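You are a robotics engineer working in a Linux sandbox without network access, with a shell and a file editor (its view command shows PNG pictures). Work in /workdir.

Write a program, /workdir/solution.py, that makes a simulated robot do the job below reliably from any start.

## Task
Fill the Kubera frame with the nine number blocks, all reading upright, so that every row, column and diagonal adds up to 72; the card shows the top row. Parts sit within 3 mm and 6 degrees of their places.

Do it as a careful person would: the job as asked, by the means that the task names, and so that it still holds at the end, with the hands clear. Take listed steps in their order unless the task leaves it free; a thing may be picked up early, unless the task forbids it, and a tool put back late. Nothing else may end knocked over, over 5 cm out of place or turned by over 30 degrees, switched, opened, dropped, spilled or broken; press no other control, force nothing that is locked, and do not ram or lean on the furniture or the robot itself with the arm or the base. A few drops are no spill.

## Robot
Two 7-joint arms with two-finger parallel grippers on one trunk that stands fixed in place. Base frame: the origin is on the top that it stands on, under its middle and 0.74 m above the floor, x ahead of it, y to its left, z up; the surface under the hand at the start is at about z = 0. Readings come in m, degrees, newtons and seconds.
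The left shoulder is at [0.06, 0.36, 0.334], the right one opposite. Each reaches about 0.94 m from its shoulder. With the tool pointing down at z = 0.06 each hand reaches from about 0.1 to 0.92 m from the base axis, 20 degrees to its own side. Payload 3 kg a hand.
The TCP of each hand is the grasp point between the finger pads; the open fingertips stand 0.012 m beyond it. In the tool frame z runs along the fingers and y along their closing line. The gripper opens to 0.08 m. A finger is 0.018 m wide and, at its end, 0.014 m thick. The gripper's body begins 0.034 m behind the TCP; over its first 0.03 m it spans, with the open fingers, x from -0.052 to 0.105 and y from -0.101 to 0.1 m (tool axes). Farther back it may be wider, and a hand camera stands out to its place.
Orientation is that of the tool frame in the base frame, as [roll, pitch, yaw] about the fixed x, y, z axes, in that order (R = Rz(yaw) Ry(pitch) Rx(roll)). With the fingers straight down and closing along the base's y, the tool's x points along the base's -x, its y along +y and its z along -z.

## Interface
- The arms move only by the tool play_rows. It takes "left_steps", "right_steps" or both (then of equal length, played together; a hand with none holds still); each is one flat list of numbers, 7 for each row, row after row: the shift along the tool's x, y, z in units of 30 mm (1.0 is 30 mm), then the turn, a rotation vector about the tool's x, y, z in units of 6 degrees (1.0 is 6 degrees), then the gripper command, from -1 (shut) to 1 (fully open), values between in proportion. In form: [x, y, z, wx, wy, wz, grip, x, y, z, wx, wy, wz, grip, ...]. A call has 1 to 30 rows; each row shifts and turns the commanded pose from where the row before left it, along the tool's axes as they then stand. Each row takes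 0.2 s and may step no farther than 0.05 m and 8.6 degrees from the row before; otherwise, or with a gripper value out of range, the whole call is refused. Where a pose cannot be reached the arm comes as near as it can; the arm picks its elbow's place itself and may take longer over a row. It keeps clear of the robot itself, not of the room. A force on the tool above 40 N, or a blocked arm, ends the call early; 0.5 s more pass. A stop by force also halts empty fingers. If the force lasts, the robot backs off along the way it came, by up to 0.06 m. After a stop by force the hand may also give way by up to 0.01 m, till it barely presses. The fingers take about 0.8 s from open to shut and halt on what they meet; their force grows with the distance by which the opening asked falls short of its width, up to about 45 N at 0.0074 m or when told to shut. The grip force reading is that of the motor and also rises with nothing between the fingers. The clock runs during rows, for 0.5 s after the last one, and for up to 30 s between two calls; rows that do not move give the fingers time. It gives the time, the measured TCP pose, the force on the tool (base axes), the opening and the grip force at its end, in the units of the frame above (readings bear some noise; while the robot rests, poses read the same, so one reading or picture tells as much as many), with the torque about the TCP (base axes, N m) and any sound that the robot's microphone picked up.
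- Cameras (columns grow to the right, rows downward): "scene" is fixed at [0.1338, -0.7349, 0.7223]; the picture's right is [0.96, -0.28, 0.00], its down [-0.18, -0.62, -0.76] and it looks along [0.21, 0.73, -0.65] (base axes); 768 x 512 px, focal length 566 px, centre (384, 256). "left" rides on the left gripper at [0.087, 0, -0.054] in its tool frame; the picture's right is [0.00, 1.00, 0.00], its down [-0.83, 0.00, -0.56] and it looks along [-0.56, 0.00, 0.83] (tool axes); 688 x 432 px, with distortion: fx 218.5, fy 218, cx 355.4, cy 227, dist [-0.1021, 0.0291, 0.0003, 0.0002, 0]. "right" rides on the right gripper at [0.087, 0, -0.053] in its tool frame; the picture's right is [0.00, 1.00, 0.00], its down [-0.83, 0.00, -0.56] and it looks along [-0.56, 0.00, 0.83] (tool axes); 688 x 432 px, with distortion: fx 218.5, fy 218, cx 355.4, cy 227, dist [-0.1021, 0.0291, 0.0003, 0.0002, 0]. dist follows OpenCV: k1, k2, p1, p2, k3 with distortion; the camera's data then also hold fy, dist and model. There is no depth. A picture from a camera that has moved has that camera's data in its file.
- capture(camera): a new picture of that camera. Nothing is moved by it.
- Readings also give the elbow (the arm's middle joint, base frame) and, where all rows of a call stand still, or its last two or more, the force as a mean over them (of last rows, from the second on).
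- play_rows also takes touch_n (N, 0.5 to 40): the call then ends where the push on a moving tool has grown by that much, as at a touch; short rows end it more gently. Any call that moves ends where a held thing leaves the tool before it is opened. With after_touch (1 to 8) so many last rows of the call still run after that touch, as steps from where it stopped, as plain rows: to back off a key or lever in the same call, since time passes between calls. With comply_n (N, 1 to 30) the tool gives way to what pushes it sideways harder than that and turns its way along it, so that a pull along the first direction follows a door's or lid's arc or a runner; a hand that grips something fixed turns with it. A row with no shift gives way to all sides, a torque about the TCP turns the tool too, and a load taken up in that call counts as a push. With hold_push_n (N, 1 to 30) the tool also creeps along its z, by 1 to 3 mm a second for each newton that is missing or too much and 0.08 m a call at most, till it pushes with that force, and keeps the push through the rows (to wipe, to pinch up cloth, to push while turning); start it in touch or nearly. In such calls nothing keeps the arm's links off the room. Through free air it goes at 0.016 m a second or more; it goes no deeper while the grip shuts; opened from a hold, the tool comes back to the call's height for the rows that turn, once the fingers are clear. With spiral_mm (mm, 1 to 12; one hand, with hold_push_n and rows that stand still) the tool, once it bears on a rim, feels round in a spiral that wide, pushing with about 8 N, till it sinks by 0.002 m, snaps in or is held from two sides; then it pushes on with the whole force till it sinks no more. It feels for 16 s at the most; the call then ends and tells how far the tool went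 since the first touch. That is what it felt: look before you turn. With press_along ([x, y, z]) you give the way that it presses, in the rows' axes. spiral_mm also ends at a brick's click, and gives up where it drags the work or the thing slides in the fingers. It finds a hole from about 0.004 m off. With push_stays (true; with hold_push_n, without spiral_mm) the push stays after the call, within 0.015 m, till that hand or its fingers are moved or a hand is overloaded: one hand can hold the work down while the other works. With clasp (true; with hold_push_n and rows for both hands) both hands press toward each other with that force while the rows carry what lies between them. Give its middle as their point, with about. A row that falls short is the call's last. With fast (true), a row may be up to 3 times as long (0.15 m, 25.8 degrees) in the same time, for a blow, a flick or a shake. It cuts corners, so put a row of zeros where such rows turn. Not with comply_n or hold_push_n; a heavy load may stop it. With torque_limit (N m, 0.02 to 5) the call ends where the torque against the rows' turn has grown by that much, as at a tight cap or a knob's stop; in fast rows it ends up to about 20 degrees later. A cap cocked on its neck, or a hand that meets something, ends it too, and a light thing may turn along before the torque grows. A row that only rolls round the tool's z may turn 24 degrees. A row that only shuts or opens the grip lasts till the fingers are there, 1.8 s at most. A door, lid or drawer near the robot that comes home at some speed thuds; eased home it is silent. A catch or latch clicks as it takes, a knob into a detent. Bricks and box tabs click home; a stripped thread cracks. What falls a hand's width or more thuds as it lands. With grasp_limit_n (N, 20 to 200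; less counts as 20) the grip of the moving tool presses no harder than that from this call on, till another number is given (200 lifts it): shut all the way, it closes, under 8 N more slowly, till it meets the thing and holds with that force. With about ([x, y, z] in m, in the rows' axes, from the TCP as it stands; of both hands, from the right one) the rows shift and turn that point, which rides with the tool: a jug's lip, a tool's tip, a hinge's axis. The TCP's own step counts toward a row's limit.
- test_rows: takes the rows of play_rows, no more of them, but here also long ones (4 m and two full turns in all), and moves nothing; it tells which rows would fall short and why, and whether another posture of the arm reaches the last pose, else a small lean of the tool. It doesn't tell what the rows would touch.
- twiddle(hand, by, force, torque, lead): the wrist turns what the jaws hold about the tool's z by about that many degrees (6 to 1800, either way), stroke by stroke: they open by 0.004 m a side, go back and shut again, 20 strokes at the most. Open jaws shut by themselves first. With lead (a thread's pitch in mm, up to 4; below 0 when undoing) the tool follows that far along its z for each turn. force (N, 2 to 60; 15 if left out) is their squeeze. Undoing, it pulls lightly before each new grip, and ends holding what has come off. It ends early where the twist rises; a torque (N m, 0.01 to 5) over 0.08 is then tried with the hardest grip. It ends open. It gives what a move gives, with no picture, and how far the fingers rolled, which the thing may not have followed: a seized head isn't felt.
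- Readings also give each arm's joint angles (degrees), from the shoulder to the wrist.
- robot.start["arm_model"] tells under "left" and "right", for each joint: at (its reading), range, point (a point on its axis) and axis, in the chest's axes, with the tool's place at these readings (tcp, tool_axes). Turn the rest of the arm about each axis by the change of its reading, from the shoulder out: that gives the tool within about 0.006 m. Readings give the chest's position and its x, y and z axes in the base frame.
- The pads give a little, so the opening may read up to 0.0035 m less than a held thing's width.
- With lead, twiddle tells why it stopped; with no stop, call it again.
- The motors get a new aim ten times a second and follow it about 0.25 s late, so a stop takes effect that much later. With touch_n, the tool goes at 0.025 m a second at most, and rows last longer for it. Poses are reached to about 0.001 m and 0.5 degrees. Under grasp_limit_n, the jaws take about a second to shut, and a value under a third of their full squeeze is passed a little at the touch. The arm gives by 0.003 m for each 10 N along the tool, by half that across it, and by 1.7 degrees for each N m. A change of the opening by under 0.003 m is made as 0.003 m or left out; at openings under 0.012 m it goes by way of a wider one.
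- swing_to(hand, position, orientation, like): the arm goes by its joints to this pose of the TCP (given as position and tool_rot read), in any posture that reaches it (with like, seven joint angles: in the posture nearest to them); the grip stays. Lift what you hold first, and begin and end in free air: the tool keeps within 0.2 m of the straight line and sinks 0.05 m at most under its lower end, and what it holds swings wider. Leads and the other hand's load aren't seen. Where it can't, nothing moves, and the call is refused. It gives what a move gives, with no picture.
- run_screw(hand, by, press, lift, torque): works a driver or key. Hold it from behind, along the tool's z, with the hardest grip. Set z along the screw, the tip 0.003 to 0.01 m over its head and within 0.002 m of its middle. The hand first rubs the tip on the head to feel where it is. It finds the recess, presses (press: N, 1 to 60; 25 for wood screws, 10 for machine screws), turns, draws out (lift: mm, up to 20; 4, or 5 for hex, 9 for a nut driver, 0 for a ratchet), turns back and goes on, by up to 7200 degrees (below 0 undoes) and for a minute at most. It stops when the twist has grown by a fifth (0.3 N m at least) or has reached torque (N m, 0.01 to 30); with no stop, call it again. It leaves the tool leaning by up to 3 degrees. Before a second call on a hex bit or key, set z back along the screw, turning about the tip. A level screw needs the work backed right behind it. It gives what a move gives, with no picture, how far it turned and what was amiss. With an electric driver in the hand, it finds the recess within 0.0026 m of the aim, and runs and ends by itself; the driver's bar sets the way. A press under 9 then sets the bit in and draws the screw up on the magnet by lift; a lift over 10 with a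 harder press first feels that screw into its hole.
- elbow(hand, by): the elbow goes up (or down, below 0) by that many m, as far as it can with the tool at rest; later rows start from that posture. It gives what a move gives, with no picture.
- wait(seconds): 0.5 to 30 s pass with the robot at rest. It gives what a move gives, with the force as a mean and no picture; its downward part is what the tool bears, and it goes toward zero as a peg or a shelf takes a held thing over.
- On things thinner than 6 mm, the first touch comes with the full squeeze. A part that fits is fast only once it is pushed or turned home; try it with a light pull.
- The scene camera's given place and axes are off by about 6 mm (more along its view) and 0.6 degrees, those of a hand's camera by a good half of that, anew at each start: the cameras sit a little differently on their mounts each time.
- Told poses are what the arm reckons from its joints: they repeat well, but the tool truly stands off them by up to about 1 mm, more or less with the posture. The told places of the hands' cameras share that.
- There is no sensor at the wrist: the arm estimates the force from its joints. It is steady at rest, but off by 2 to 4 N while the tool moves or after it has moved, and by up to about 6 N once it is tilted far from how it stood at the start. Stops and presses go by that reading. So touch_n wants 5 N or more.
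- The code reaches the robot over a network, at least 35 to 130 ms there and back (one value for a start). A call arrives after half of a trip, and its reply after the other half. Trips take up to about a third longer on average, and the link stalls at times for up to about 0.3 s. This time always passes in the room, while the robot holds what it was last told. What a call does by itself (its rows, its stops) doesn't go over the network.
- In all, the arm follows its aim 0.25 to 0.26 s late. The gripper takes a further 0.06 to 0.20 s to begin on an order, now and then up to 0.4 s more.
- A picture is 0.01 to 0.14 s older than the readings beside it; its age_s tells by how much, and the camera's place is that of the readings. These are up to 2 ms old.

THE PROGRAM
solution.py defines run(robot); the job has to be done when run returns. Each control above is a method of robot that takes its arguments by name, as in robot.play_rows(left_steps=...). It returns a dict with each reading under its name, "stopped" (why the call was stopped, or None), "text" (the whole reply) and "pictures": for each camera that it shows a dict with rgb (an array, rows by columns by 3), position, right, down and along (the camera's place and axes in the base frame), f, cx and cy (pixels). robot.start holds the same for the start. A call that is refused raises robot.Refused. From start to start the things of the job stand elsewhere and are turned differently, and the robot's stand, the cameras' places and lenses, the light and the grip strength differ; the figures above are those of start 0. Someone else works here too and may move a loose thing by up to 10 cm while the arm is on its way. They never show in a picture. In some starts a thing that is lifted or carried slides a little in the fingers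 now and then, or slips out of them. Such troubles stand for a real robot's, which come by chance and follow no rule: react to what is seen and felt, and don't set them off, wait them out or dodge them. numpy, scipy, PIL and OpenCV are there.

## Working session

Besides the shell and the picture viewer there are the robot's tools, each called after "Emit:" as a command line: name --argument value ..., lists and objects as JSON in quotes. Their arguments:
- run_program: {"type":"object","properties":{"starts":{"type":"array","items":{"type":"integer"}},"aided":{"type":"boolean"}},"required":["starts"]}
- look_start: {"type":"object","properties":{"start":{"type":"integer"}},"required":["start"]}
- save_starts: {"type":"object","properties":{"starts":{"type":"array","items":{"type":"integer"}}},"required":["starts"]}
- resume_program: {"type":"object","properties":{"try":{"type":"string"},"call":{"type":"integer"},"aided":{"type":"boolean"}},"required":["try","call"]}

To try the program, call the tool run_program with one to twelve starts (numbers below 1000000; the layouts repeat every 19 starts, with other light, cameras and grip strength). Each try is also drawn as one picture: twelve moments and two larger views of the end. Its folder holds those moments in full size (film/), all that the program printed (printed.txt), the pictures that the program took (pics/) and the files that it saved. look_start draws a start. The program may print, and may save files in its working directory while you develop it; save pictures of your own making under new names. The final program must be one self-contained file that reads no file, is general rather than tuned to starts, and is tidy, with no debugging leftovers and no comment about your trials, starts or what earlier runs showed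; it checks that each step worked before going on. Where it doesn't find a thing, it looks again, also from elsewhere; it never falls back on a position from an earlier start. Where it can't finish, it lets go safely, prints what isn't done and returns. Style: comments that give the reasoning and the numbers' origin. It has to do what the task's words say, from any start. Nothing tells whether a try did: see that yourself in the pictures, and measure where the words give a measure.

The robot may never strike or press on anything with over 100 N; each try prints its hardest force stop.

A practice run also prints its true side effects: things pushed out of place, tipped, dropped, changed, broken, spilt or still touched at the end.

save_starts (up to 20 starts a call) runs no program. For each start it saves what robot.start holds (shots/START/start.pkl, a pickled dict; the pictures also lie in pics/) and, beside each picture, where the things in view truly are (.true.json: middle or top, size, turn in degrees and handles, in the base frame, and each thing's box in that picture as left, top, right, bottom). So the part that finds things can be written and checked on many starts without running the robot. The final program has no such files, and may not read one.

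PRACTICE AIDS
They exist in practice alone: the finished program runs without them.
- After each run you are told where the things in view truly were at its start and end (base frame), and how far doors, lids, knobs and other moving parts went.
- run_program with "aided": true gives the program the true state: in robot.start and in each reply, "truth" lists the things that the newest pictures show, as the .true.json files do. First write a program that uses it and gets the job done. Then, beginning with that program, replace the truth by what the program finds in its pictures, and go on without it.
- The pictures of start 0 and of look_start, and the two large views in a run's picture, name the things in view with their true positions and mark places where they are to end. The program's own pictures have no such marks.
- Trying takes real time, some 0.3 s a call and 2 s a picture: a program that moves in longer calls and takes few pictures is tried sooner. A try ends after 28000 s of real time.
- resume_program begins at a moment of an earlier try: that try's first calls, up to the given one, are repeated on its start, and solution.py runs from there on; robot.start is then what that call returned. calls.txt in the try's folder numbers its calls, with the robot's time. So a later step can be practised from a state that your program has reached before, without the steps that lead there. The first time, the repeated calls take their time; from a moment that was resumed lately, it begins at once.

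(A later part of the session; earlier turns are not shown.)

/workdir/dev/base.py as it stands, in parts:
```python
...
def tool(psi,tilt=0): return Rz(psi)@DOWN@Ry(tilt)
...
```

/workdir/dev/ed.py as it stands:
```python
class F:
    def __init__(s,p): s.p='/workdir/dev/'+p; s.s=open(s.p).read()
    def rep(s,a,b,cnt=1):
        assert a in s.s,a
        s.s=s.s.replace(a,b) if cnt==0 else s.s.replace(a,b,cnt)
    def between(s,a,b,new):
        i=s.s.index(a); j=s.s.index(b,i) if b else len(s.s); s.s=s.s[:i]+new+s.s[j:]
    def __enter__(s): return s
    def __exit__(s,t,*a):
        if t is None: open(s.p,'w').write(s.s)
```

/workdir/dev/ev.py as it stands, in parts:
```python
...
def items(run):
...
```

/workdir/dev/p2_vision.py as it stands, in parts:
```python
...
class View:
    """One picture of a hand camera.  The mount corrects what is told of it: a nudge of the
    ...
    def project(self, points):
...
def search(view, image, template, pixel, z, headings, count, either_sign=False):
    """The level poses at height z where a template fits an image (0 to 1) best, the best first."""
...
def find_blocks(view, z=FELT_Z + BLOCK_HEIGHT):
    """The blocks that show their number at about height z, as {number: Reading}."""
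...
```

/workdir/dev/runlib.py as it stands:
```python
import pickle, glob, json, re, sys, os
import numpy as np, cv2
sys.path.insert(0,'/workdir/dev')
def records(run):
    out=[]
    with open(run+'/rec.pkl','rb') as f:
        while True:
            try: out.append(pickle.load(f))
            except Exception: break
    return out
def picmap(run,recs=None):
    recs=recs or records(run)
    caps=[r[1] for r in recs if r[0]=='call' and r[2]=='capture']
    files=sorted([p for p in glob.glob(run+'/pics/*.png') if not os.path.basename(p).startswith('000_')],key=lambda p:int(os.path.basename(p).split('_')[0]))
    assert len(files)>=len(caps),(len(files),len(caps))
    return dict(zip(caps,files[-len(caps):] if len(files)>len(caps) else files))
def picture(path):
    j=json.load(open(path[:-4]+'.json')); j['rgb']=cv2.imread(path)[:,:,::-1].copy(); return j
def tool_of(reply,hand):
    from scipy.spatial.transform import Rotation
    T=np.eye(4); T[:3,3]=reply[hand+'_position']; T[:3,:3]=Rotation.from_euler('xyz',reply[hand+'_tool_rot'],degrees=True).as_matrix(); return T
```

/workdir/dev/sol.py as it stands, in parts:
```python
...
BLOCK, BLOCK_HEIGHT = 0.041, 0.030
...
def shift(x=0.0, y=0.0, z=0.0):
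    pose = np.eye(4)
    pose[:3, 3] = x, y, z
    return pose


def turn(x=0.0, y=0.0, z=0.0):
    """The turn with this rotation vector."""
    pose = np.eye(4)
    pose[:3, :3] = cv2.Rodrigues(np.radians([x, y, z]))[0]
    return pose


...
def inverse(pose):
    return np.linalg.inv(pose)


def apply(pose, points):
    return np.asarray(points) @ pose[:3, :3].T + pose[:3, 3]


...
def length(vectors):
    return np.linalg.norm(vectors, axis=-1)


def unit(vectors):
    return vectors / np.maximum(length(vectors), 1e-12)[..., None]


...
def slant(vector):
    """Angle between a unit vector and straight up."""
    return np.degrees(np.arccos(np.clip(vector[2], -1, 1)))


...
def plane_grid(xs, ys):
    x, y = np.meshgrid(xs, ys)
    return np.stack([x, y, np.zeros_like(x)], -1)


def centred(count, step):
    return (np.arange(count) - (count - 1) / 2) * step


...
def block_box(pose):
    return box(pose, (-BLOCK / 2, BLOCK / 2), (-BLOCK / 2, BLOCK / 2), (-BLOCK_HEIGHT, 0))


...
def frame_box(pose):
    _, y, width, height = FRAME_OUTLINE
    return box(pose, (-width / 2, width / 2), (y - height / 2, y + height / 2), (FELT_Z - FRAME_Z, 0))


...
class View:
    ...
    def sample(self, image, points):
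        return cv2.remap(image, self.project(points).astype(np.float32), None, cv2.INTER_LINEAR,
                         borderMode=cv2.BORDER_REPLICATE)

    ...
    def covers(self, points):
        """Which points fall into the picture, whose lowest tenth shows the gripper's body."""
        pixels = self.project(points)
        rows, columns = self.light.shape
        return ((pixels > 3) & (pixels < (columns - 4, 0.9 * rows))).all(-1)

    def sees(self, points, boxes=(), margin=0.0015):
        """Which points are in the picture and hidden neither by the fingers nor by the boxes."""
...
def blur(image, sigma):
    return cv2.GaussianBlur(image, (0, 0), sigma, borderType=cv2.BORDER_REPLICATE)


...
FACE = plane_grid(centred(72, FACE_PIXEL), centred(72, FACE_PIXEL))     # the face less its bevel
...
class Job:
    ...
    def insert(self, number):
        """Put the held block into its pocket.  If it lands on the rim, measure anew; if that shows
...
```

```bash
cd /workdir && for s in 100 102 38; do echo == $s; grep -E 'offset|after spiral|NOTE|TRUTH|SETBACK|entry|press|MOVE' runs/010_start$s/dbg.txt | cut -c1-200 | head -24; done
```

```text
== 100
MOVE Move(number=25, hand='left', side=270, lean=0, depth=0.015, direct=True)
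  offset [0.50 0.86]
  #42 NOTE stopped in row 4 (left hand): the force on the tool changed by as much as was asked; the commanded pose now lies on the row's line, as far along as the tool got
  entry -0.012 -1.127 [-0.60 -1.10 -0.20]
  TRUTH moved kubera frame [0.335, 0.015, 0.021] [0.336, 0.017, 0.021] -89.000
  #43 NOTE the left tool went since the first touch: [0.0025, 0.0026, -0.0018]
  after spiral -12.091 None
  #49 NOTE stopped in row 8 (left hand): the force on the tool changed by as much as was asked; the commanded pose now lies on the row's line, as far along as the tool got
  press 0.269 [-0.50 -0.30 1.00]
MOVE Move(number=27, hand='left', side=90, lean=0, depth=0.015, direct=True)
  offset [1.20 0.73]
  #67 NOTE stopped in row 6 (left hand): the force on the tool changed by as much as was asked; the commanded pose now lies on the row's line, as far along as the tool got
  entry -0.012 -1.051 [-0.80 0.30 -1.40]
  TRUTH moved kubera frame [0.336, 0.017, 0.021] [0.335, 0.02, 0.021] -90.000
  #68 NOTE the left tool went since the first touch: [0.0006, 0.0038, -0.0021]
  after spiral -11.937 None
  #74 NOTE stopped in row 8 (left hand): the force on the tool changed by as much as was asked; the commanded pose now lies on the row's line, as far along as the tool got
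  press 0.112 [-0.50 -1.30 0.00]
MOVE Move(number=23, hand='left', side=0, lean=0, depth=0.015, direct=True)
  offset [1.80 -0.08]
  #92 NOTE stopped in row 4 (left hand): the force on the tool changed by as much as was asked; the commanded pose now lies on the row's line, as far along as the tool got
  entry -0.012 0.311 [-1.80 1.00 2.30]
  #93 NOTE the left tool went since the first touch: [-0.0001, 0.0006, -0.011] stopped in row 1 (left hand): it sank and bears again, or is held from two sides; the commanded pose is now the measured 
  after spiral -11.378 stopped in row 1 (left hand): it sank and bears again, or is held from two sides; the commanded pose is now the measured one
== 102
MOVE Move(number=27, hand='left', side=0, lean=0, depth=0.015, direct=True)
  offset [0.97 0.23]
  #39 NOTE stopped in row 4 (left hand): the force on the tool changed by as much as was asked; the commanded pose now lies on the row's line, as far along as the tool got
  entry -0.012 -0.527 [0.60 0.90 -2.00]
  #40 NOTE the left tool went since the first touch: [-0.001, 0.0005, -0.0108] stopped in row 1 (left hand): it sank and bears again, or is held from two sides; the commanded pose is now the measured 
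  after spiral -11.784 stopped in row 1 (left hand): it sank and bears again, or is held from two sides; the commanded pose is now the measured one
  #46 NOTE stopped in row 8 (left hand): the force on the tool changed by as much as was asked; the commanded pose now lies on the row's line, as far along as the tool got
  press -0.216 [2.30 -1.40 -1.10]
MOVE Move(number=23, hand='left', side=0, lean=0, depth=0.015, direct=True)
  offset [-1.39 0.14]
  #62 NOTE stopped in row 14 (left hand): the force on the tool changed by as much as was asked; the commanded pose now lies on the row's line, as far along as the tool got
  entry -0.012 -10.677 [1.20 0.10 0.00]
  #68 NOTE stopped in row 5 (left hand): the force on the tool changed by as much as was asked; the commanded pose now lies on the row's line, as far along as the tool got
  press 0.483 [2.60 1.10 -0.10]
MOVE Move(number=21, hand='left', side=0, lean=0, depth=0.015, direct=True)
  offset [0.05 1.80]
  #84 NOTE stopped in row 5 (left hand): the force on the tool changed by as much as was asked; the commanded pose now lies on the row's line, as far along as the tool got
  entry -0.012 0.367 [1.20 -0.40 0.10]
  #85 NOTE the left tool went since the first touch: [-0.0017, 0.0004, -0.0119] stopped in row 1 (left hand): it sank and bears again, or is held from two sides; the commanded pose is now the measured
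  after spiral -11.586 stopped in row 1 (left hand): it sank and bears again, or is held from two sides; the commanded pose is now the measured one
  #91 NOTE stopped in row 7 (left hand): the force on the tool changed by as much as was asked; the commanded pose now lies on the row's line, as far along as the tool got
  press 0.356 [3.00 1.00 0.80]
MOVE Move(number=28, hand='left', side=180, lean=46, depth=0.015, direct=False)
SETBACK there is no room to grip block 28 that way
== 38
MOVE Move(number=23, hand='left', side=90, lean=0, depth=0.015, direct=True)
  offset [-0.54 -0.84]
  entry -0.012 -11.017 [1.30 0.60 2.70]
  #48 NOTE stopped in row 8 (left hand): the force on the tool changed by as much as was asked; the commanded pose now lies on the row's line, as far along as the tool got
  press -0.699 [1.10 1.70 2.80]
MOVE Move(number=27, hand='left', side=0, lean=0, depth=0.015, direct=True)
  offset [0.05 -1.40]
  #65 NOTE stopped in row 5 (left hand): the force on the tool changed by as much as was asked; the commanded pose now lies on the row's line, as far along as the tool got
  entry -0.012 -0.686 [3.00 2.20 0.80]
  #66 NOTE the left tool went since the first touch: [-0.0004, 0.0001, -0.0106] stopped in row 1 (left hand): it sank and bears again, or is held from two sides; the commanded pose is now the measured
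  after spiral -11.655 stopped in row 1 (left hand): it sank and bears again, or is held from two sides; the commanded pose is now the measured one
  #72 NOTE stopped in row 7 (left hand): the force on the tool changed by as much as was asked; the commanded pose now lies on the row's line, as far along as the tool got
  press -0.137 [2.10 1.60 2.80]
MOVE Move(number=21, hand='left', side=90, lean=0, depth=0.015, direct=True)
  offset [0.99 1.50]
  #91 NOTE stopped in row 6 (left hand): the force on the tool changed by as much as was asked; the commanded pose now lies on the row's line, as far along as the tool got
  entry -0.012 -0.505 [1.00 2.30 -0.70]
  #92 NOTE the left tool went since the first touch: [-0.0002, 0.0013, -0.0107] stopped in row 1 (left hand): it sank and bears again, or is held from two sides; the commanded pose is now the measured
  after spiral -11.725 stopped in row 1 (left hand): it sank and bears again, or is held from two sides; the commanded pose is now the measured one
  #98 NOTE stopped in row 8 (left hand): the force on the tool changed by as much as was asked; the commanded pose now lies on the row's line, as far along as the tool got
  press -0.361 [1.10 1.30 0.30]
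MOVE Move(number=26, hand='left', side=0, lean=40, depth=0.015, direct=False)
MOVE Move(number=25, hand='left', side=0, lean=40, depth=0.015, direct=False)
MOVE Move(number=24, hand='left', side=90, lean=15, depth=0.015, direct=False)
```

```bash
cd /workdir && cat > dev/tdata.py <<'E'
import sys; sys.path.insert(0,'/workdir/dev')
from runlib import *
def tumbles(S,runs):
    for run in runs:
        recs=records(run); m=picmap(run,recs); mounts={}; V={}; TR={}
        for l in open(run+'/dbg.txt'):
            if l.startswith('  mount'): mounts[l.split()[1]]=np.array(re.search(r'\[(.*?)\]',l).group(1).split(),float)
        for r in recs:
            if r[0]=='cams': cams=r[1]
            if r[0]=='call':
                if 'left_position' in r[4]: last=r[4]
                if r[2]=='capture':
                    h=r[3]['camera']; V[r[1]]=(m[r[1]],tool_of(last,h),last[h+'_opening'],cams[h],mounts[h]); TR[r[1]]=r[4].get('truth')
        mk=lambda c,V=V:S.View(picture(V[c][0]),*V[c][1:])
        for r in recs:
            if r[0]=='tumble': yield dict(run=run,n=r[1],spot=r[2],calls=r[3],frame=r[4],seated=r[5],truth=r[6],mk=mk,caps=sorted(V),TR=TR)
if __name__=='__main__':
    import sol as S
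    rows=[]
    for t in tumbles(S,sys.argv[1:]):
        print(t['run'],t['n'],t['calls'],{k:v for k,v in t['truth'].items() if k in('centre','yaw','tilt','size')})
        ims=[]
        for c in t['calls']:
            v=t['mk'](c); p=v.project(np.array(t['truth']['centre'])); ims.append(cv2.resize(cv2.getRectSubPix(v.picture['rgb'],(110,110),tuple(map(float,p))),None,fx=1.5,fy=1.5))
        while len(ims)<3: ims.append(np.zeros((165,165,3),np.uint8))
        rows.append(np.hstack(ims+[np.zeros((165,6,3),np.uint8)]))
    while len(rows)%3: rows.append(np.zeros_like(rows[0]))
    cv2.imwrite('/tmp/m.png',np.vstack([np.hstack(rows[i:i+3]) for i in range(0,len(rows),3)])[:,:,::-1])
E
python3 dev/tdata.py runs/010_start{100,102,38}
```

```text
runs/010_start100 20 [181, 184, 187] {'centre': [0.306, -0.22, 0.024], 'size': [0.041, 0.041, 0.03], 'yaw': 117.0, 'tilt': 0}
runs/010_start100 21 [190, 193, 196] {'centre': [0.295, -0.157, 0.03], 'size': [0.041, 0.041, 0.03], 'yaw': -92.0, 'tilt': 90}
runs/010_start100 28 [199, 202, 205] {'centre': [0.321, -0.023, 0.048], 'size': [0.041, 0.041, 0.03], 'yaw': 7.0, 'tilt': 174}
runs/010_start100 24 [208, 211, 214] {'centre': [0.037, 0.181, 0.021], 'size': [0.041, 0.041, 0.03], 'yaw': 122.0, 'tilt': 90}
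runs/010_start100 22 [217, 220, 223] {'centre': [0.382, 0.022, 0.048], 'size': [0.041, 0.041, 0.03], 'yaw': 0.0, 'tilt': 90}
runs/010_start100 26 [226, 229, 232] {'centre': [0.337, -0.132, 0.024], 'size': [0.041, 0.041, 0.03], 'yaw': 109.0, 'tilt': 0}
runs/010_start102 25 [170, 173, 176] {'centre': [0.288, -0.096, 0.048], 'size': [0.041, 0.041, 0.03], 'yaw': -129.0, 'tilt': 180}
runs/010_start102 24 [179, 182, 185] {'centre': [0.282, -0.156, 0.048], 'size': [0.041, 0.041, 0.03], 'yaw': 87.0, 'tilt': 180}
runs/010_start102 22 [188, 191, 194] {'centre': [0.446, 0.006, 0.021], 'size': [0.041, 0.041, 0.03], 'yaw': 152.0, 'tilt': 90}
runs/010_start102 20 [197, 200, 203] {'centre': [0.272, -0.026, 0.047], 'size': [0.041, 0.041, 0.03], 'yaw': -172.0, 'tilt': 90}
runs/010_start38 26 [188, 191, 194] {'centre': [0.324, 0.093, 0.03], 'size': [0.041, 0.041, 0.03], 'yaw': -138.0, 'tilt': 90}
runs/010_start38 25 [197, 200, 203] {'centre': [0.324, -0.06, 0.054], 'size': [0.041, 0.041, 0.03], 'yaw': 97.0, 'tilt': 90}
runs/010_start38 24 [206, 209, 212] {'centre': [0.368, -0.034, 0.072], 'size': [0.041, 0.041, 0.03], 'yaw': 30.0, 'tilt': 90}
runs/010_start38 28 [215, 218, 221] {'centre': [0.393, -0.11, 0.054], 'size': [0.041, 0.041, 0.03], 'yaw': 26.0, 'tilt': 90}
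runs/010_start38 22 [224, 227, 230] {'centre': [0.28, 0.064, 0.03], 'size': [0.041, 0.041, 0.03], 'yaw': -80.0, 'tilt': 90}
runs/010_start38 20 [233, 236, 239] {'centre': [0.378, 0.07, 0.024], 'size': [0.041, 0.041, 0.03], 'yaw': -53.0, 'tilt': 180}
```

View /tmp/m.png

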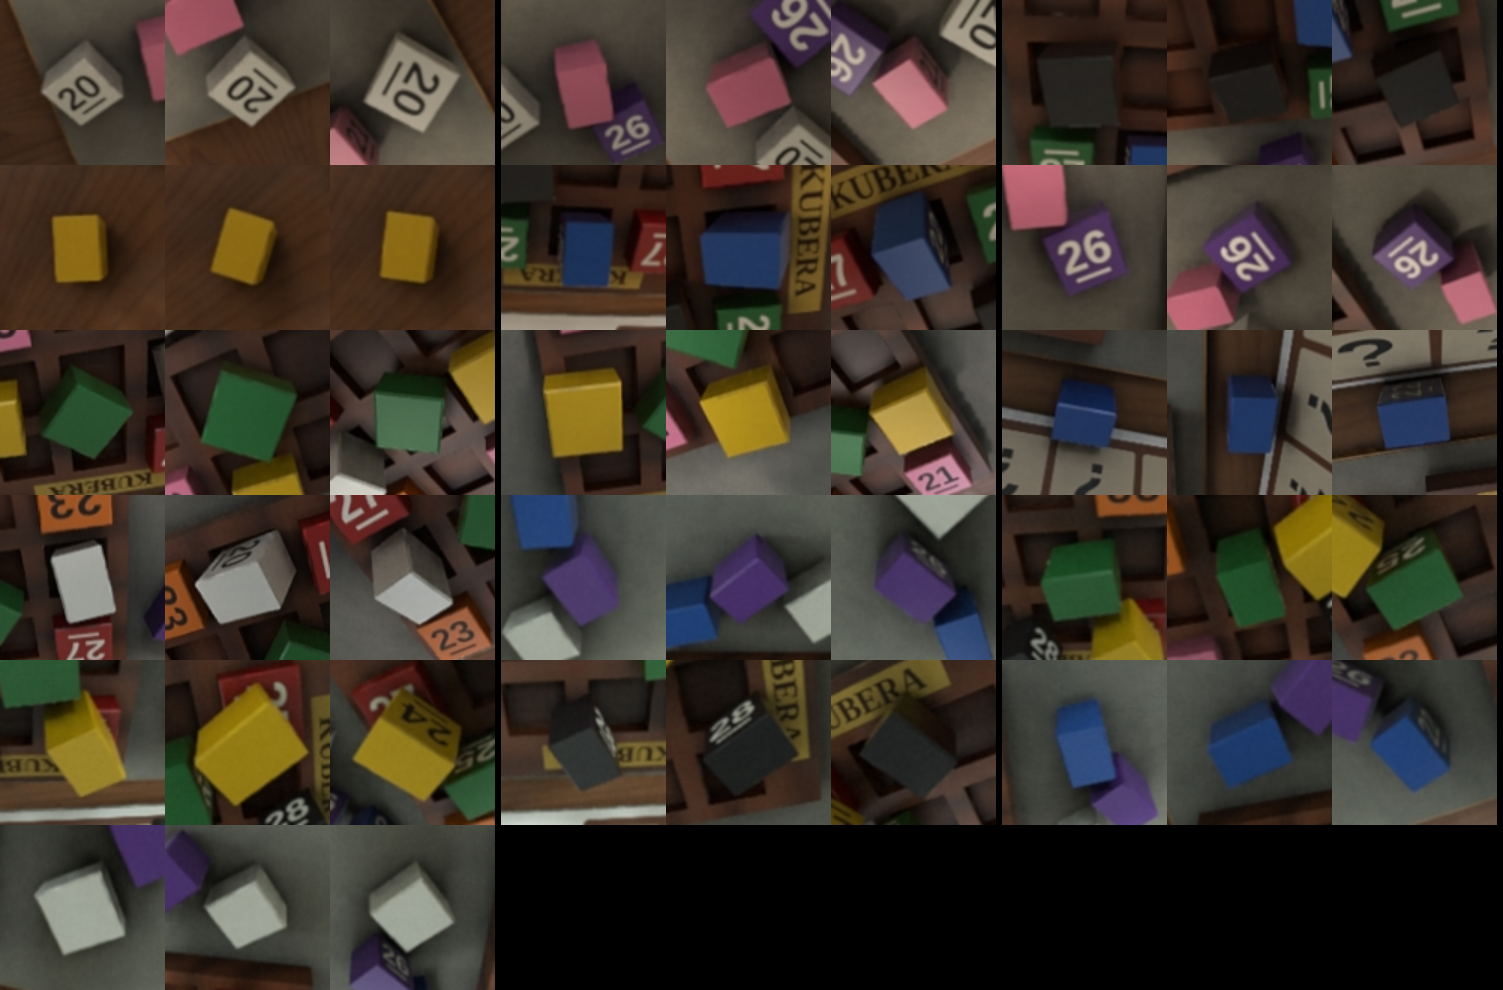

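```bash
cd /workdir/dev && cat > tum.py <<'E'
from sol import *
HALF_BLOCK = np.array([BLOCK, BLOCK, BLOCK_HEIGHT]) / 2
# For each of a block's edges: the normals of the two faces that meet there, and points along it.
EDGE_FACES = np.array([pair for pair in itertools.combinations([*np.eye(3), *-np.eye(3)], 2) if not np.dot(*pair)])
EDGE_POINTS = np.array([HALF_BLOCK * (a + b + np.outer(centred(5, 0.38), np.cross(a, b))) for a, b in EDGE_FACES])


def log_colour(rgb):
    return np.log(rgb + 10)


def likeness(view, colour):
    """How well each pixel matches a colour.  Shade changes the brightness much, the hue little."""
    difference = log_colour(view.rgb) - log_colour(colour)
    shade = difference.mean(2, keepdims=True)
    leeway = 0.12 + 0.25 * np.ptp(log_colour(colour))
    return np.exp(-np.square(length(difference - shade) / leeway) - np.square(shade[..., 0] / 0.7)).astype(np.float32)


def outline_scores(view, image, middles, gap):
    """For many poses of a block's middle: how well its edges lie on edges in the picture, with its colour inside and not outside."""
    turns, places = middles[:, None, :3, :3].swapaxes(2, 3), middles[:, None, None, :3, 3]
    points = EDGE_POINTS @ turns + places
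    facing = (((view.eye - points[:, :, :1]) * (EDGE_FACES @ turns)).sum(3) > 0).sum(2)
    pixels = view.project(points)
    along = pixels[:, :, -1:] - pixels[:, :, :1]
    outward = unit(along)[..., ::-1] * (1, -1)
    outward *= np.sign((outward * (pixels[:, :, :1] - view.project(places))).sum(3, keepdims=True))
    inner, outer = (cv2.remap(image, (pixels + side * outward).reshape(len(middles), -1, 2).astype(np.float32), None,
                              cv2.INTER_LINEAR, borderMode=cv2.BORDER_REPLICATE).reshape(*pixels.shape[:3], 4) for side in (-gap, gap))
    contrast = np.tanh(length((inner - outer)[..., :3]) / 0.2).mean(2)
    parting = (inner - outer)[..., 3].mean(2)
    sizes = length(along[:, :, 0])
    return np.array([np.average(contrast, 1, sizes * (facing > 0)), np.average(parting, 1, sizes * (facing == 1))])


def scatter(middles, count, spread, rng):
    parents = middles[rng.integers(len(middles), size=count)]
    steps = rng.normal(size=(count, 6)) * spread
    parents[:, :3, 3] += steps[:, :3] / 1000
    parents[:, :3, :3] = Rotation.from_rotvec(steps[:, 3:], degrees=True).as_matrix() @ parents[:, :3, :3]
    return parents


def fit_outline(views, colour, middles, spread):
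    rng = np.random.default_rng(0)
    images = [np.dstack([log_colour(view.rgb), likeness(view, colour)]) for view in views]
    for size in 0.82 ** np.arange(14):
        gap = 1 + 3 * size
        middles = np.concatenate([middles, scatter(middles, 500, size * np.array(spread), rng)])
        parts = np.mean([outline_scores(view, blur(image, gap / 2), middles, gap) for view, image in zip(views, images)], 0)
        scores = parts.sum(0)
        best = np.argsort(-scores)[:25]
        middles = middles[best]
    return middles[0], parts[:, best[0]]


def find_tumbled(views, colour, spot, boxes):
    grid = plane_grid(centred(61, 0.005), centred(61, 0.005)).reshape(-1, 1, 3) + [(*spot[:2], z) for z in np.arange(0.015, 0.08, 0.005)]
    blobs = np.min([view.sample(blur(likeness(view, colour), 8) - 0.7 * blur(likeness(view, colour), 30), grid) * view.covers(grid) for view in views], 0)
    for pose, half in boxes:
        blobs[(np.abs(apply(inverse(pose), grid)) < half).all(2)] = 0
    fits = []
    for _ in range(2):
        place = grid[np.unravel_index(blobs.argmax(), blobs.shape)]
        blobs[length(grid - place) < 0.03] = 0
        for roll in (0, 90):
            middles = np.array([shift(*place) @ turn(z=heading) @ turn(x=roll) for heading in range(0, 180, 10)])
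            fits.append(fit_outline(views, colour, middles, (5, 5, 7, 9, 9, 9)))
    return fits
E
cat > t9.py <<'E'
import sys; sys.path.insert(0,'/workdir/dev')
from tdata import *
import sol as S, tum as T, time
from multiprocessing import Pool
cv2.setNumThreads(1)
NAMES=dict(white=20,pink=21,blue=22,orange=23,yellow=24,green=25,purple=26,red=27,black=28)
D=list(tumbles(S,sys.argv[1:]))
def colour(t,n):
    cs=[]
    for c in t['caps'][1:9]:
        v=t['mk'](c)
        for x in t['TR'][c] or []:
            if NAMES.get(x['name'].split()[0])==n and x['tilt']==0:
                P=S.shift(*x['centre'])@S.turn(z=x['yaw'])@S.shift(z=.015)
                if v.sees(S.apply(P,S.FACE[::14,::14])).all(): cs.append(np.median(v.sample(v.rgb,S.apply(P,S.FACE)).reshape(-1,3),0))
    return np.median(cs,0)
def one(i):
    t=D[i]; views=[t['mk'](c) for c in t['calls']]; t0=time.time(); col=colour(t,t['n'])
    fits=T.find_tumbled(views,col,t['spot'],[S.block_box(p) for p in t['seated'].values()]+[S.frame_box(t['frame'])])
    fits.sort(key=lambda f:-f[1].sum()); tr=t['truth']
    s=f"{t['run'][-3:]} {t['n']} tilt {tr['tilt']} {col.round()} {time.time()-t0:.1f}s "
    for P,sc in fits: s+=f"| {sc.round(2)} e{S.length(P[:3,3]-tr['centre'])*1e3:.0f} T{S.slant(P[:3,2]):.0f} "
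    ims=[]
    for v in views:
        p=v.project(np.array(tr['centre'])); im=cv2.resize(cv2.getRectSubPix(v.picture['rgb'],(110,110),tuple(map(float,p))),None,fx=1.5,fy=1.5)
        for q in (v.project(S.apply(fits[0][0],T.EDGE_POINTS.reshape(-1,3)))-p)*1.5+82: cv2.circle(im,tuple(q.round().astype(int).tolist()),0,(0,255,255),1)
        ims.append(im)
    return s,np.hstack(ims)
with Pool(2) as p: R=p.map(one,range(len(D)))
for s,_ in R: print(s)
rows=[r for _,r in R]
while len(rows)%3: rows.append(np.zeros_like(rows[0]))
cv2.imwrite('/tmp/m.png',np.vstack([np.hstack(rows[i:i+3]) for i in range(0,len(rows),3)])[:,:,::-1])
E
cd .. && OMP_NUM_THREADS=1 python3 dev/t9.py runs/010_start{100,102,38}
```

```text
100 20 tilt 0 [156. 146. 129.] 1.5s | [0.44 0.17] e215 T136 | [0.42 0.14] e187 T43 | [0.4  0.15] e215 T48 | [0.38 0.13] e190 T71 
100 21 tilt 90 [139.  77.  86.] 1.4s | [0.94 0.46] e1 T91 | [0.94 0.46] e1 T89 | [0.75 0.25] e6 T7 | [0.74 0.26] e7 T6 
100 28 tilt 174 [103.  95.  80.] 1.5s | [0.48 0.2 ] e137 T13 | [0.48 0.19] e118 T72 | [0.49 0.18] e217 T83 | [0.46 0.17] e209 T11 
100 24 tilt 90 nan 1.5s | [0.28  nan] e180 T19 | [0.26  nan] e180 T94 | [0.2 nan] e180 T19 | [0.17  nan] e180 T94 
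100 22 tilt 90 [ 73.  86. 114.] 1.4s | [0.99 0.22] e1 T90 | [0.87 0.15] e7 T22 | [0.93 0.02] e161 T2 | [0.85 0.01] e161 T83 
100 26 tilt 0 [101.  80. 100.] 1.4s | [0.9  0.24] e2 T1 | [0.9  0.24] e2 T1 | [0.87 0.15] e8 T90 | [0.79 0.2 ] e8 T93 
102 25 tilt 180 [ 73. 105.  72.] 1.4s | [0.97 0.32] e1 T4 | [0.97 0.32] e1 T4 | [0.76 0.24] e6 T118 | [0.76 0.24] e6 T118 
102 24 tilt 180 nan 1.5s | [0.27  nan] e216 T19 | [0.27  nan] e216 T94 | [0.34  nan] e213 T19 | [0.33  nan] e213 T94 
102 22 tilt 90 [ 58.  72. 109.] 1.5s | [0.99 0.39] e1 T89 | [0.99 0.39] e1 T89 | [0.91 0.27] e8 T2 | [0.91 0.27] e8 T2 
102 20 tilt 90 [175. 174. 168.] 1.5s | [0.99 0.46] e1 T90 | [0.99 0.45] e1 T89 | [0.8 0.3] e9 T21 | [0.81 0.3 ] e9 T21 
t38 26 tilt 90 [ 97.  89. 115.] 1.5s | [0.87 0.25] e2 T93 | [0.77 0.1 ] e5 T15 | [0.57 0.03] e135 T23 | [0.55 0.05] e138 T108 
t38 25 tilt 90 [ 79. 111.  81.] 1.5s | [0.53 0.04] e120 T129 | [0.52 0.05] e148 T92 | [0.51 0.05] e142 T11 | [0.5  0.02] e129 T25 
t38 24 tilt 90 nan 1.5s | [0.27  nan] e264 T19 | [0.27  nan] e264 T94 | [0.29  nan] e258 T19 | [0.27  nan] e258 T94 
t38 28 tilt 90 [91. 96. 90.] 1.5s | [0.55 0.13] e204 T103 | [0.55 0.12] e199 T37 | [ 0.66 -0.02] e125 T23 | [0.42 0.14] e167 T73 
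t38 22 tilt 90 [ 81. 102. 128.] 1.5s | [0.91 0.17] e2 T92 | [0.88 0.08] e2 T98 | [0.72 0.09] e5 T15 | [0.73 0.08] e5 T13 
t38 20 tilt 180 nan 1.6s | [0.36  nan] e180 T19 | [0.4 nan] e180 T94 | [0.44  nan] e168 T19 | [0.35  nan] e168 T94 
numpy/_core/fromnumeric.py:3860: RuntimeWarning: Mean of empty slice.
  return _methods._mean(a, axis=axis, dtype=dtype,
numpy/_core/_methods.py:144: RuntimeWarning: invalid value encountered in scalar divide
  ret = ret.dtype.type(ret / rcount)
numpy/_core/fromnumeric.py:3860: RuntimeWarning: Mean of empty slice.
  return _methods._mean(a, axis=axis, dtype=dtype,
numpy/_core/_methods.py:144: RuntimeWarning: invalid value encountered in scalar divide
  ret = ret.dtype.type(ret / rcount)
```

```bash
cd /workdir/dev && python3 - <<'E'
from ed import F
with F('t9.py') as f:
    f.between('def colour','def one','''BARE=S.blur(S.ANY_PRINT,3)<.02
def colour(t,n):
    key='/tmp/col_'+t['run'][5:]+'.pkl'
    if not os.path.exists(key):
        cs={}
        for c in t['caps'][2:-18]:
            v=t['mk'](c)
            if v.tool[2,3]<.075: continue
            for k,r in S.find_blocks(v).items(): cs.setdefault(k,[]).append((S.length(v.eye-r.pose[:3,3]),np.median(v.sample(v.rgb,S.apply(r.pose,S.FACE))[BARE],0)))
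        pickle.dump(cs,open(key,'wb'))
    return np.median([c for d,c in pickle.load(open(key,'rb'))[n]],0)
for t in D: colour(t,t['n'])
''')
E
cd .. && OMP_NUM_THREADS=1 python3 dev/t9.py runs/010_start{100,102,38}
```

```text
100 20 tilt 0 [188. 175. 153.] 1.5s | [0.46 0.15] e232 T136 | [0.45 0.16] e233 T44 | [0.43 0.15] e212 T43 | [0.43 0.15] e209 T132 
100 21 tilt 90 [160.  88.  98.] 1.5s | [0.94 0.43] e1 T91 | [0.94 0.42] e0 T89 | [0.76 0.24] e6 T5 | [0.75 0.25] e7 T6 
100 28 tilt 174 [61. 56. 49.] 1.4s | [0.44 0.2 ] e84 T77 | [0.43 0.19] e90 T13 | [0.47 0.13] e95 T36 | [0.47 0.13] e94 T79 
100 24 tilt 90 [138. 105.  25.] 1.5s | [1.   0.56] e4 T97 | [1.   0.56] e5 T101 | [0.89 0.38] e4 T18 | [0.88 0.38] e2 T18 
100 22 tilt 90 [ 51.  72. 112.] 1.5s | [0.99 0.29] e1 T89 | [0.99 0.29] e1 T91 | [0.88 0.19] e6 T23 | [0.86 0.19] e9 T21 
100 26 tilt 0 [85. 57. 96.] 1.5s | [0.91 0.39] e1 T5 | [0.91 0.39] e1 T4 | [0.83 0.36] e3 T77 | [0.82 0.34] e3 T77 
102 25 tilt 180 [44. 74. 48.] 1.5s | [0.97 0.42] e1 T3 | [0.97 0.42] e1 T3 | [0.74 0.31] e3 T106 | [0.74 0.31] e3 T106 
102 24 tilt 180 [156. 124.  31.] 1.4s | [1.  0.4] e1 T2 | [1.  0.4] e1 T3 | [0.79 0.24] e3 T74 | [0.79 0.24] e3 T73 
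102 22 tilt 90 [ 42.  62. 107.] 1.5s | [0.99 0.5 ] e2 T87 | [0.99 0.5 ] e2 T87 | [0.92 0.35] e8 T2 | [0.92 0.35] e7 T2 
102 20 tilt 90 [204. 203. 192.] 1.5s | [0.99 0.4 ] e1 T90 | [0.99 0.4 ] e1 T90 | [0.8  0.27] e9 T21 | [0.77 0.24] e7 T20 
t38 26 tilt 90 [ 78.  62. 107.] 1.5s | [0.91 0.49] e0 T89 | [0.91 0.48] e0 T89 | [0.78 0.26] e3 T18 | [0.78 0.26] e3 T17 
t38 25 tilt 90 [47. 97. 55.] 1.5s | [0.98 0.39] e1 T90 | [0.98 0.39] e1 T89 | [0.85 0.25] e5 T13 | [0.85 0.25] e5 T12 
t38 24 tilt 90 [132. 109.  26.] 1.6s | [0.98 0.46] e1 T90 | [0.9  0.24] e6 T3 | [0.66 0.11] e63 T23 | [0.62 0.12] e71 T84 
t38 28 tilt 90 [42. 45. 43.] 1.5s | [0.93 0.29] e2 T88 | [0.93 0.29] e2 T88 | [0.81 0.23] e2 T25 | [0.82 0.22] e2 T24 
t38 22 tilt 90 [ 50.  77. 126.] 1.5s | [0.95 0.47] e1 T90 | [0.95 0.47] e1 T89 | [0.73 0.28] e7 T1 | [0.74 0.23] e5 T12 
t38 20 tilt 180 [181. 188. 174.] 1.5s | [0.99 0.42] e1 T1 | [0.99 0.42] e1 T1 | [0.77 0.32] e6 T98 | [0.73 0.26] e6 T103 
```

```bash
cd /workdir/dev && python3 - <<'E'
from ed import F
with F('tum.py') as f:
    f.rep('for _ in range(2):','for _ in range(8):')
    f.rep('''        for roll in (0, 90):
            middles = np.array([shift(*place) @ turn(z=heading) @ turn(x=roll) for heading in range(0, 180, 10)])
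            fits.append(fit_outline(views, colour, middles, (5, 5, 7, 9, 9, 9)))
''','''        pair=[]
        for roll in (0, 90):
            middles = np.array([shift(*place) @ turn(z=heading) @ turn(x=roll) for heading in range(0, 180, 10)])
            pair.append(fit_outline(views, colour, middles, (5, 5, 7, 9, 9, 9)))
        fits.append((*max(pair,key=lambda f:f[1].sum()),_))
''')
    f.rep('8) - 0.7 * blur(likeness(view, colour), 30)','8) - blur(likeness(view, colour), 25)')
with F('t9.py') as f:
    f.rep('for P,sc in fits: s+=f"| ','for P,sc,k in fits[:3]: s+=f"| #{k} ')
E
cd .. && OMP_NUM_THREADS=1 python3 dev/t9.py runs/010_start{100,102,38}
```

```text
100 20 tilt 0 [188. 175. 153.] 5.2s | #0 [0.98 0.44] e1 T1 | #3 [0.98 0.44] e1 T2 | #5 [0.98 0.43] e1 T2 
100 21 tilt 90 [160.  88.  98.] 5.0s | #1 [0.95 0.42] e1 T91 | #3 [0.94 0.42] e0 T91 | #0 [0.94 0.43] e1 T88 
100 28 tilt 174 [61. 56. 49.] 4.8s | #7 [ 0.92 -0.01] e118 T4 | #2 [0.49 0.2 ] e64 T103 | #6 [0.49 0.2 ] e64 T77 
100 24 tilt 90 [138. 105.  25.] 4.5s | #4 [1.   0.57] e5 T100 | #3 [1.   0.56] e4 T99 | #0 [1.   0.56] e4 T97 
100 22 tilt 90 [ 51.  72. 112.] 4.7s | #0 [0.99 0.29] e1 T89 | #2 [0.99 0.29] e1 T91 | #1 [0.99 0.29] e1 T91 
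100 26 tilt 0 [85. 57. 96.] 4.7s | #1 [0.92 0.39] e1 T5 | #0 [0.92 0.39] e1 T4 | #4 [0.91 0.39] e1 T4 
102 25 tilt 180 [44. 74. 48.] 5.4s | #2 [0.97 0.42] e1 T3 | #3 [0.97 0.42] e1 T3 | #1 [0.97 0.41] e1 T3 
102 24 tilt 180 [156. 124.  31.] 5.1s | #2 [1.  0.4] e1 T2 | #1 [1.  0.4] e1 T2 | #0 [1.  0.4] e2 T2 
102 22 tilt 90 [ 42.  62. 107.] 4.7s | #2 [0.99 0.5 ] e1 T88 | #0 [0.99 0.5 ] e2 T87 | #1 [0.99 0.5 ] e2 T87 
102 20 tilt 90 [204. 203. 192.] 4.8s | #0 [0.99 0.4 ] e1 T90 | #1 [ 0.94 -0.04] e102 T2 | #6 [ 0.82 -0.01] e133 T101 
t38 26 tilt 90 [ 78.  62. 107.] 5.1s | #0 [0.91 0.49] e0 T89 | #3 [0.91 0.49] e0 T89 | #1 [0.91 0.48] e0 T89 
t38 25 tilt 90 [47. 97. 55.] 5.1s | #0 [0.98 0.39] e1 T89 | #2 [0.98 0.39] e1 T90 | #1 [0.98 0.39] e1 T90 
t38 24 tilt 90 [132. 109.  26.] 4.8s | #0 [0.98 0.46] e1 T90 | #2 [0.98 0.45] e1 T90 | #5 [0.91 0.15] e110 T3 
t38 28 tilt 90 [42. 45. 43.] 4.8s | #1 [0.93 0.29] e2 T88 | #0 [0.93 0.29] e2 T88 | #3 [0.65 0.15] e77 T94 
t38 22 tilt 90 [ 50.  77. 126.] 5.2s | #1 [0.95 0.47] e1 T90 | #2 [0.95 0.47] e1 T90 | #3 [0.96 0.47] e1 T90 
t38 20 tilt 180 [181. 188. 174.] 5.2s | #0 [0.99 0.42] e1 T0 | #1 [0.99 0.42] e1 T2 | #3 [0.67 0.28] e160 T72 
```

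View /tmp/m.png

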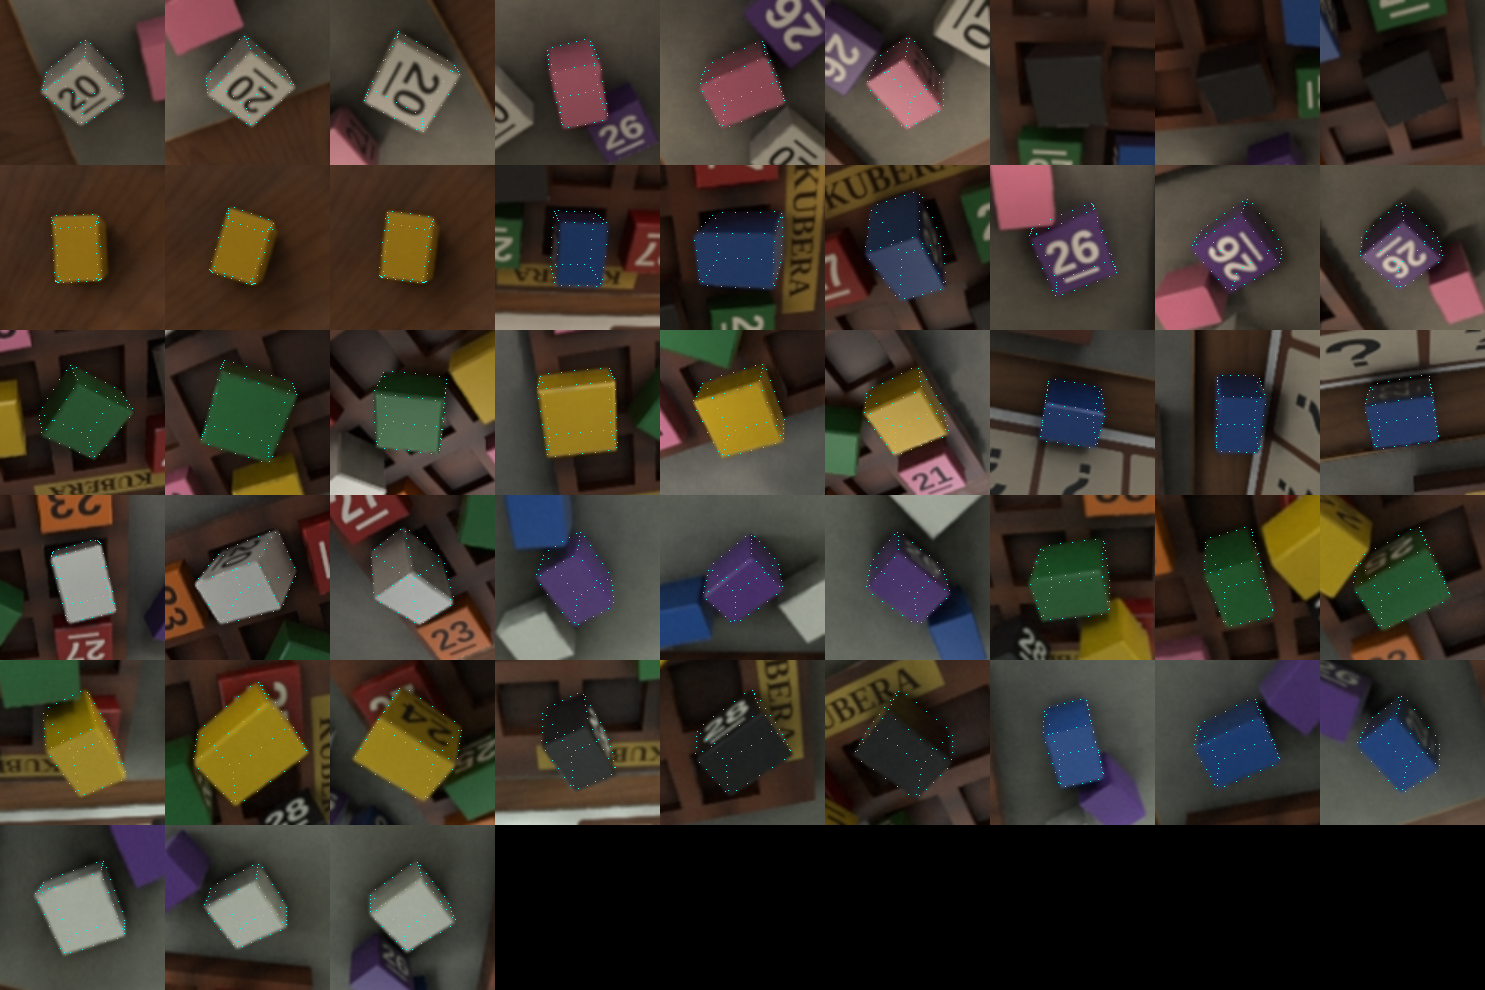

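```bash
cd /workdir/dev && cp tum.py tum_v1.py && cat > tum.py <<'E'
from sol import *
import os
K=float(os.environ.get('K',.25))
HALF_BLOCK = np.array([BLOCK, BLOCK, BLOCK_HEIGHT]) / 2
# For each of a block's edges: the normals of the two faces that meet there, and points along it.
EDGE_FACES = np.array([pair for pair in itertools.combinations([*np.eye(3), *-np.eye(3)], 2) if not np.dot(*pair)])
EDGE_POINTS = np.array([HALF_BLOCK * (a + b + np.outer(centred(5, 0.38), np.cross(a, b))) for a, b in EDGE_FACES])


def difference(some, others):
    """How unlike colours are, from 0 to 1; by their ratio, so that shade does not matter."""
    return np.tanh(length(np.log((some + 10) / (others + 10))) / K)


def outline_scores(view, middles, gap):
    """For many poses of a block's middle: the mean contrast across the edges that would be seen."""
    turns, places = middles[:, None, :3, :3].swapaxes(2, 3), middles[:, None, None, :3, 3]
    points = EDGE_POINTS @ turns + places
    seen = (((view.eye - points[:, :, :1]) * (EDGE_FACES @ turns)).sum(3) > 0).any(2)
    pixels = view.project(points)
    along = pixels[:, :, -1:] - pixels[:, :, :1]
    across = gap * unit(along)[..., ::-1] * (1, -1)
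    sides = [cv2.remap(blur(view.rgb, gap / 2), side.reshape(len(middles), -1, 2).astype(np.float32), None,
                       cv2.INTER_LINEAR, borderMode=cv2.BORDER_REPLICATE) for side in (pixels - across, pixels + across)]
    return np.average(difference(*sides).reshape(*seen.shape, -1).mean(2), 1, length(along[:, :, 0]) * seen + 1e-9)


def fit_outline(views, middles, spread):
    rng = np.random.default_rng(0)
    for size in 0.84 ** np.arange(16):
        tries = middles[rng.integers(len(middles), size=500)]
        steps = rng.normal(size=(len(tries), 6)) * spread * size
        tries[:, :3, 3] += steps[:, :3] / 1000
        tries[:, :3, :3] = Rotation.from_rotvec(steps[:, 3:], degrees=True).as_matrix() @ tries[:, :3, :3]
        middles = np.concatenate([middles, tries])
        scores = np.mean([outline_scores(view, middles, 0.8 + 2 * size) for view in views], 0)
        middles = middles[np.argsort(-scores)[:25]]
    return middles[0], scores.max(keepdims=True)


def find_tumbled(views, colour, spot, boxes):
    steps = centred(75, 0.004)
    grid = plane_grid(steps, steps) + np.array([[[(*spot[:2], z)]] for z in np.arange(0.03, 0.095, 0.006)])
    flats = np.array([[view.sample(blur(view.rgb, 1), plane) for plane in grid] for view in views])

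    def unlike_ring(radius):
        offsets = [apply(turn(z=angle), (radius, 0, 0))[:2].round().astype(int) for angle in range(0, 360, 30)]
        return np.mean([difference(flats, np.roll(flats, offset, (2, 3))) for offset in offsets], (0, 1))
    blobs = (unlike_ring(8) - unlike_ring(3)) * np.all([view.covers(grid) for view in views], 0)
    for pose, half in boxes:
        blobs[(np.abs(apply(inverse(pose), grid)) < half + 0.006).all(3)] = 0
    fits = []
    for _ in range(8):
        place = grid[np.unravel_index(blobs.argmax(), blobs.shape)]
        blobs[length(grid - place) < 0.02] = 0
        pair = []
        for roll, height in ((0, BLOCK_HEIGHT), (90, BLOCK)):
            middles = np.array([shift(*place - (0, 0, height / 2)) @ turn(z=heading) @ turn(x=roll) for heading in range(0, 180, 10)])
            pair.append(fit_outline(views, middles, (4, 4, 7, 7, 7, 7)))
        fits.append((*max(pair,key=lambda f:f[1].sum()),_))
    return fits
E
sed -i 's/fits\[:3\]/fits[:5]/' t9.py; cd .. && OMP_NUM_THREADS=1 python3 dev/t9.py runs/010_start{100,102,38} | sed 's/\[[0-9. ]*\] [0-9.]*s//'
```

```text
100 20 tilt 0  | #0 [0.92] e64 T89 | #6 [0.5] e106 T80 | #7 [0.5] e92 T84 | #5 [0.43] e35 T30 | #1 [0.42] e85 T16 
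100 21 tilt 90  | #0 [0.9] e1 T89 | #1 [0.9] e1 T91 | #2 [0.46] e65 T32 | #4 [0.43] e216 T55 | #6 [0.38] e187 T56 
100 28 tilt 174  | #1 [0.97] e76 T92 | #2 [0.83] e2 T6 | #6 [0.83] e2 T6 | #0 [0.83] e2 T6 | #4 [0.57] e135 T32 
100 24 tilt 90  | #0 [0.99] e4 T96 | #2 [0.67] e199 T33 | #6 [0.63] e125 T75 | #5 [0.61] e124 T29 | #7 [0.56] e129 T120 
100 22 tilt 90  | #0 [0.97] e1 T89 | #3 [0.97] e1 T91 | #2 [0.85] e75 T5 | #1 [0.85] e76 T2 | #7 [0.81] e200 T87 
100 26 tilt 0  | #5 [0.94] e113 T8 | #1 [0.94] e113 T7 | #4 [0.9] e49 T91 | #0 [0.9] e49 T91 | #7 [0.57] e135 T29 
102 25 tilt 180  | #3 [0.99] e61 T1 | #1 [0.99] e61 T1 | #2 [0.96] e72 T90 | #5 [0.96] e72 T90 | #4 [0.94] e1 T1 
102 24 tilt 180  | #0 [0.99] e1 T0 | #2 [0.99] e1 T0 | #1 [0.96] e61 T0 | #4 [0.96] e61 T1 | #3 [0.68] e142 T83 
102 22 tilt 90  | #0 [0.98] e0 T89 | #4 [0.77] e191 T3 | #7 [0.69] e135 T103 | #1 [0.59] e153 T17 | #6 [0.56] e148 T16 
102 20 tilt 90  | #2 [0.98] e1 T91 | #4 [0.96] e72 T1 | #3 [0.95] e72 T0 | #0 [0.95] e71 T1 | #5 [0.94] e130 T1 
t38 26 tilt 90  | #3 [0.96] e60 T5 | #0 [0.96] e60 T4 | #5 [0.96] e140 T90 | #2 [0.84] e53 T88 | #6 [0.84] e53 T88 
t38 25 tilt 90  | #2 [0.95] e54 T89 | #5 [0.95] e1 T89 | #6 [0.92] e145 T1 | #0 [0.92] e145 T2 | #7 [0.88] e135 T89 
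t38 24 tilt 90  | #1 [0.96] e1 T90 | #4 [0.94] e54 T90 | #3 [0.88] e140 T89 | #0 [0.87] e116 T2 | #2 [0.85] e81 T90 
t38 28 tilt 90  | #0 [0.98] e82 T90 | #2 [0.89] e85 T90 | #1 [0.88] e1 T89 | #3 [0.57] e167 T3 | #5 [0.4] e207 T32 
t38 22 tilt 90  | #2 [0.93] e99 T3 | #5 [0.93] e99 T2 | #3 [0.92] e133 T89 | #0 [0.89] e1 T90 | #1 [0.77] e53 T89 
t38 20 tilt 180  | #0 [0.98] e1 T2 | #2 [0.98] e1 T2 | #3 [0.97] e115 T88 | #1 [0.89] e59 T90 | #4 [0.8] e99 T90 
```

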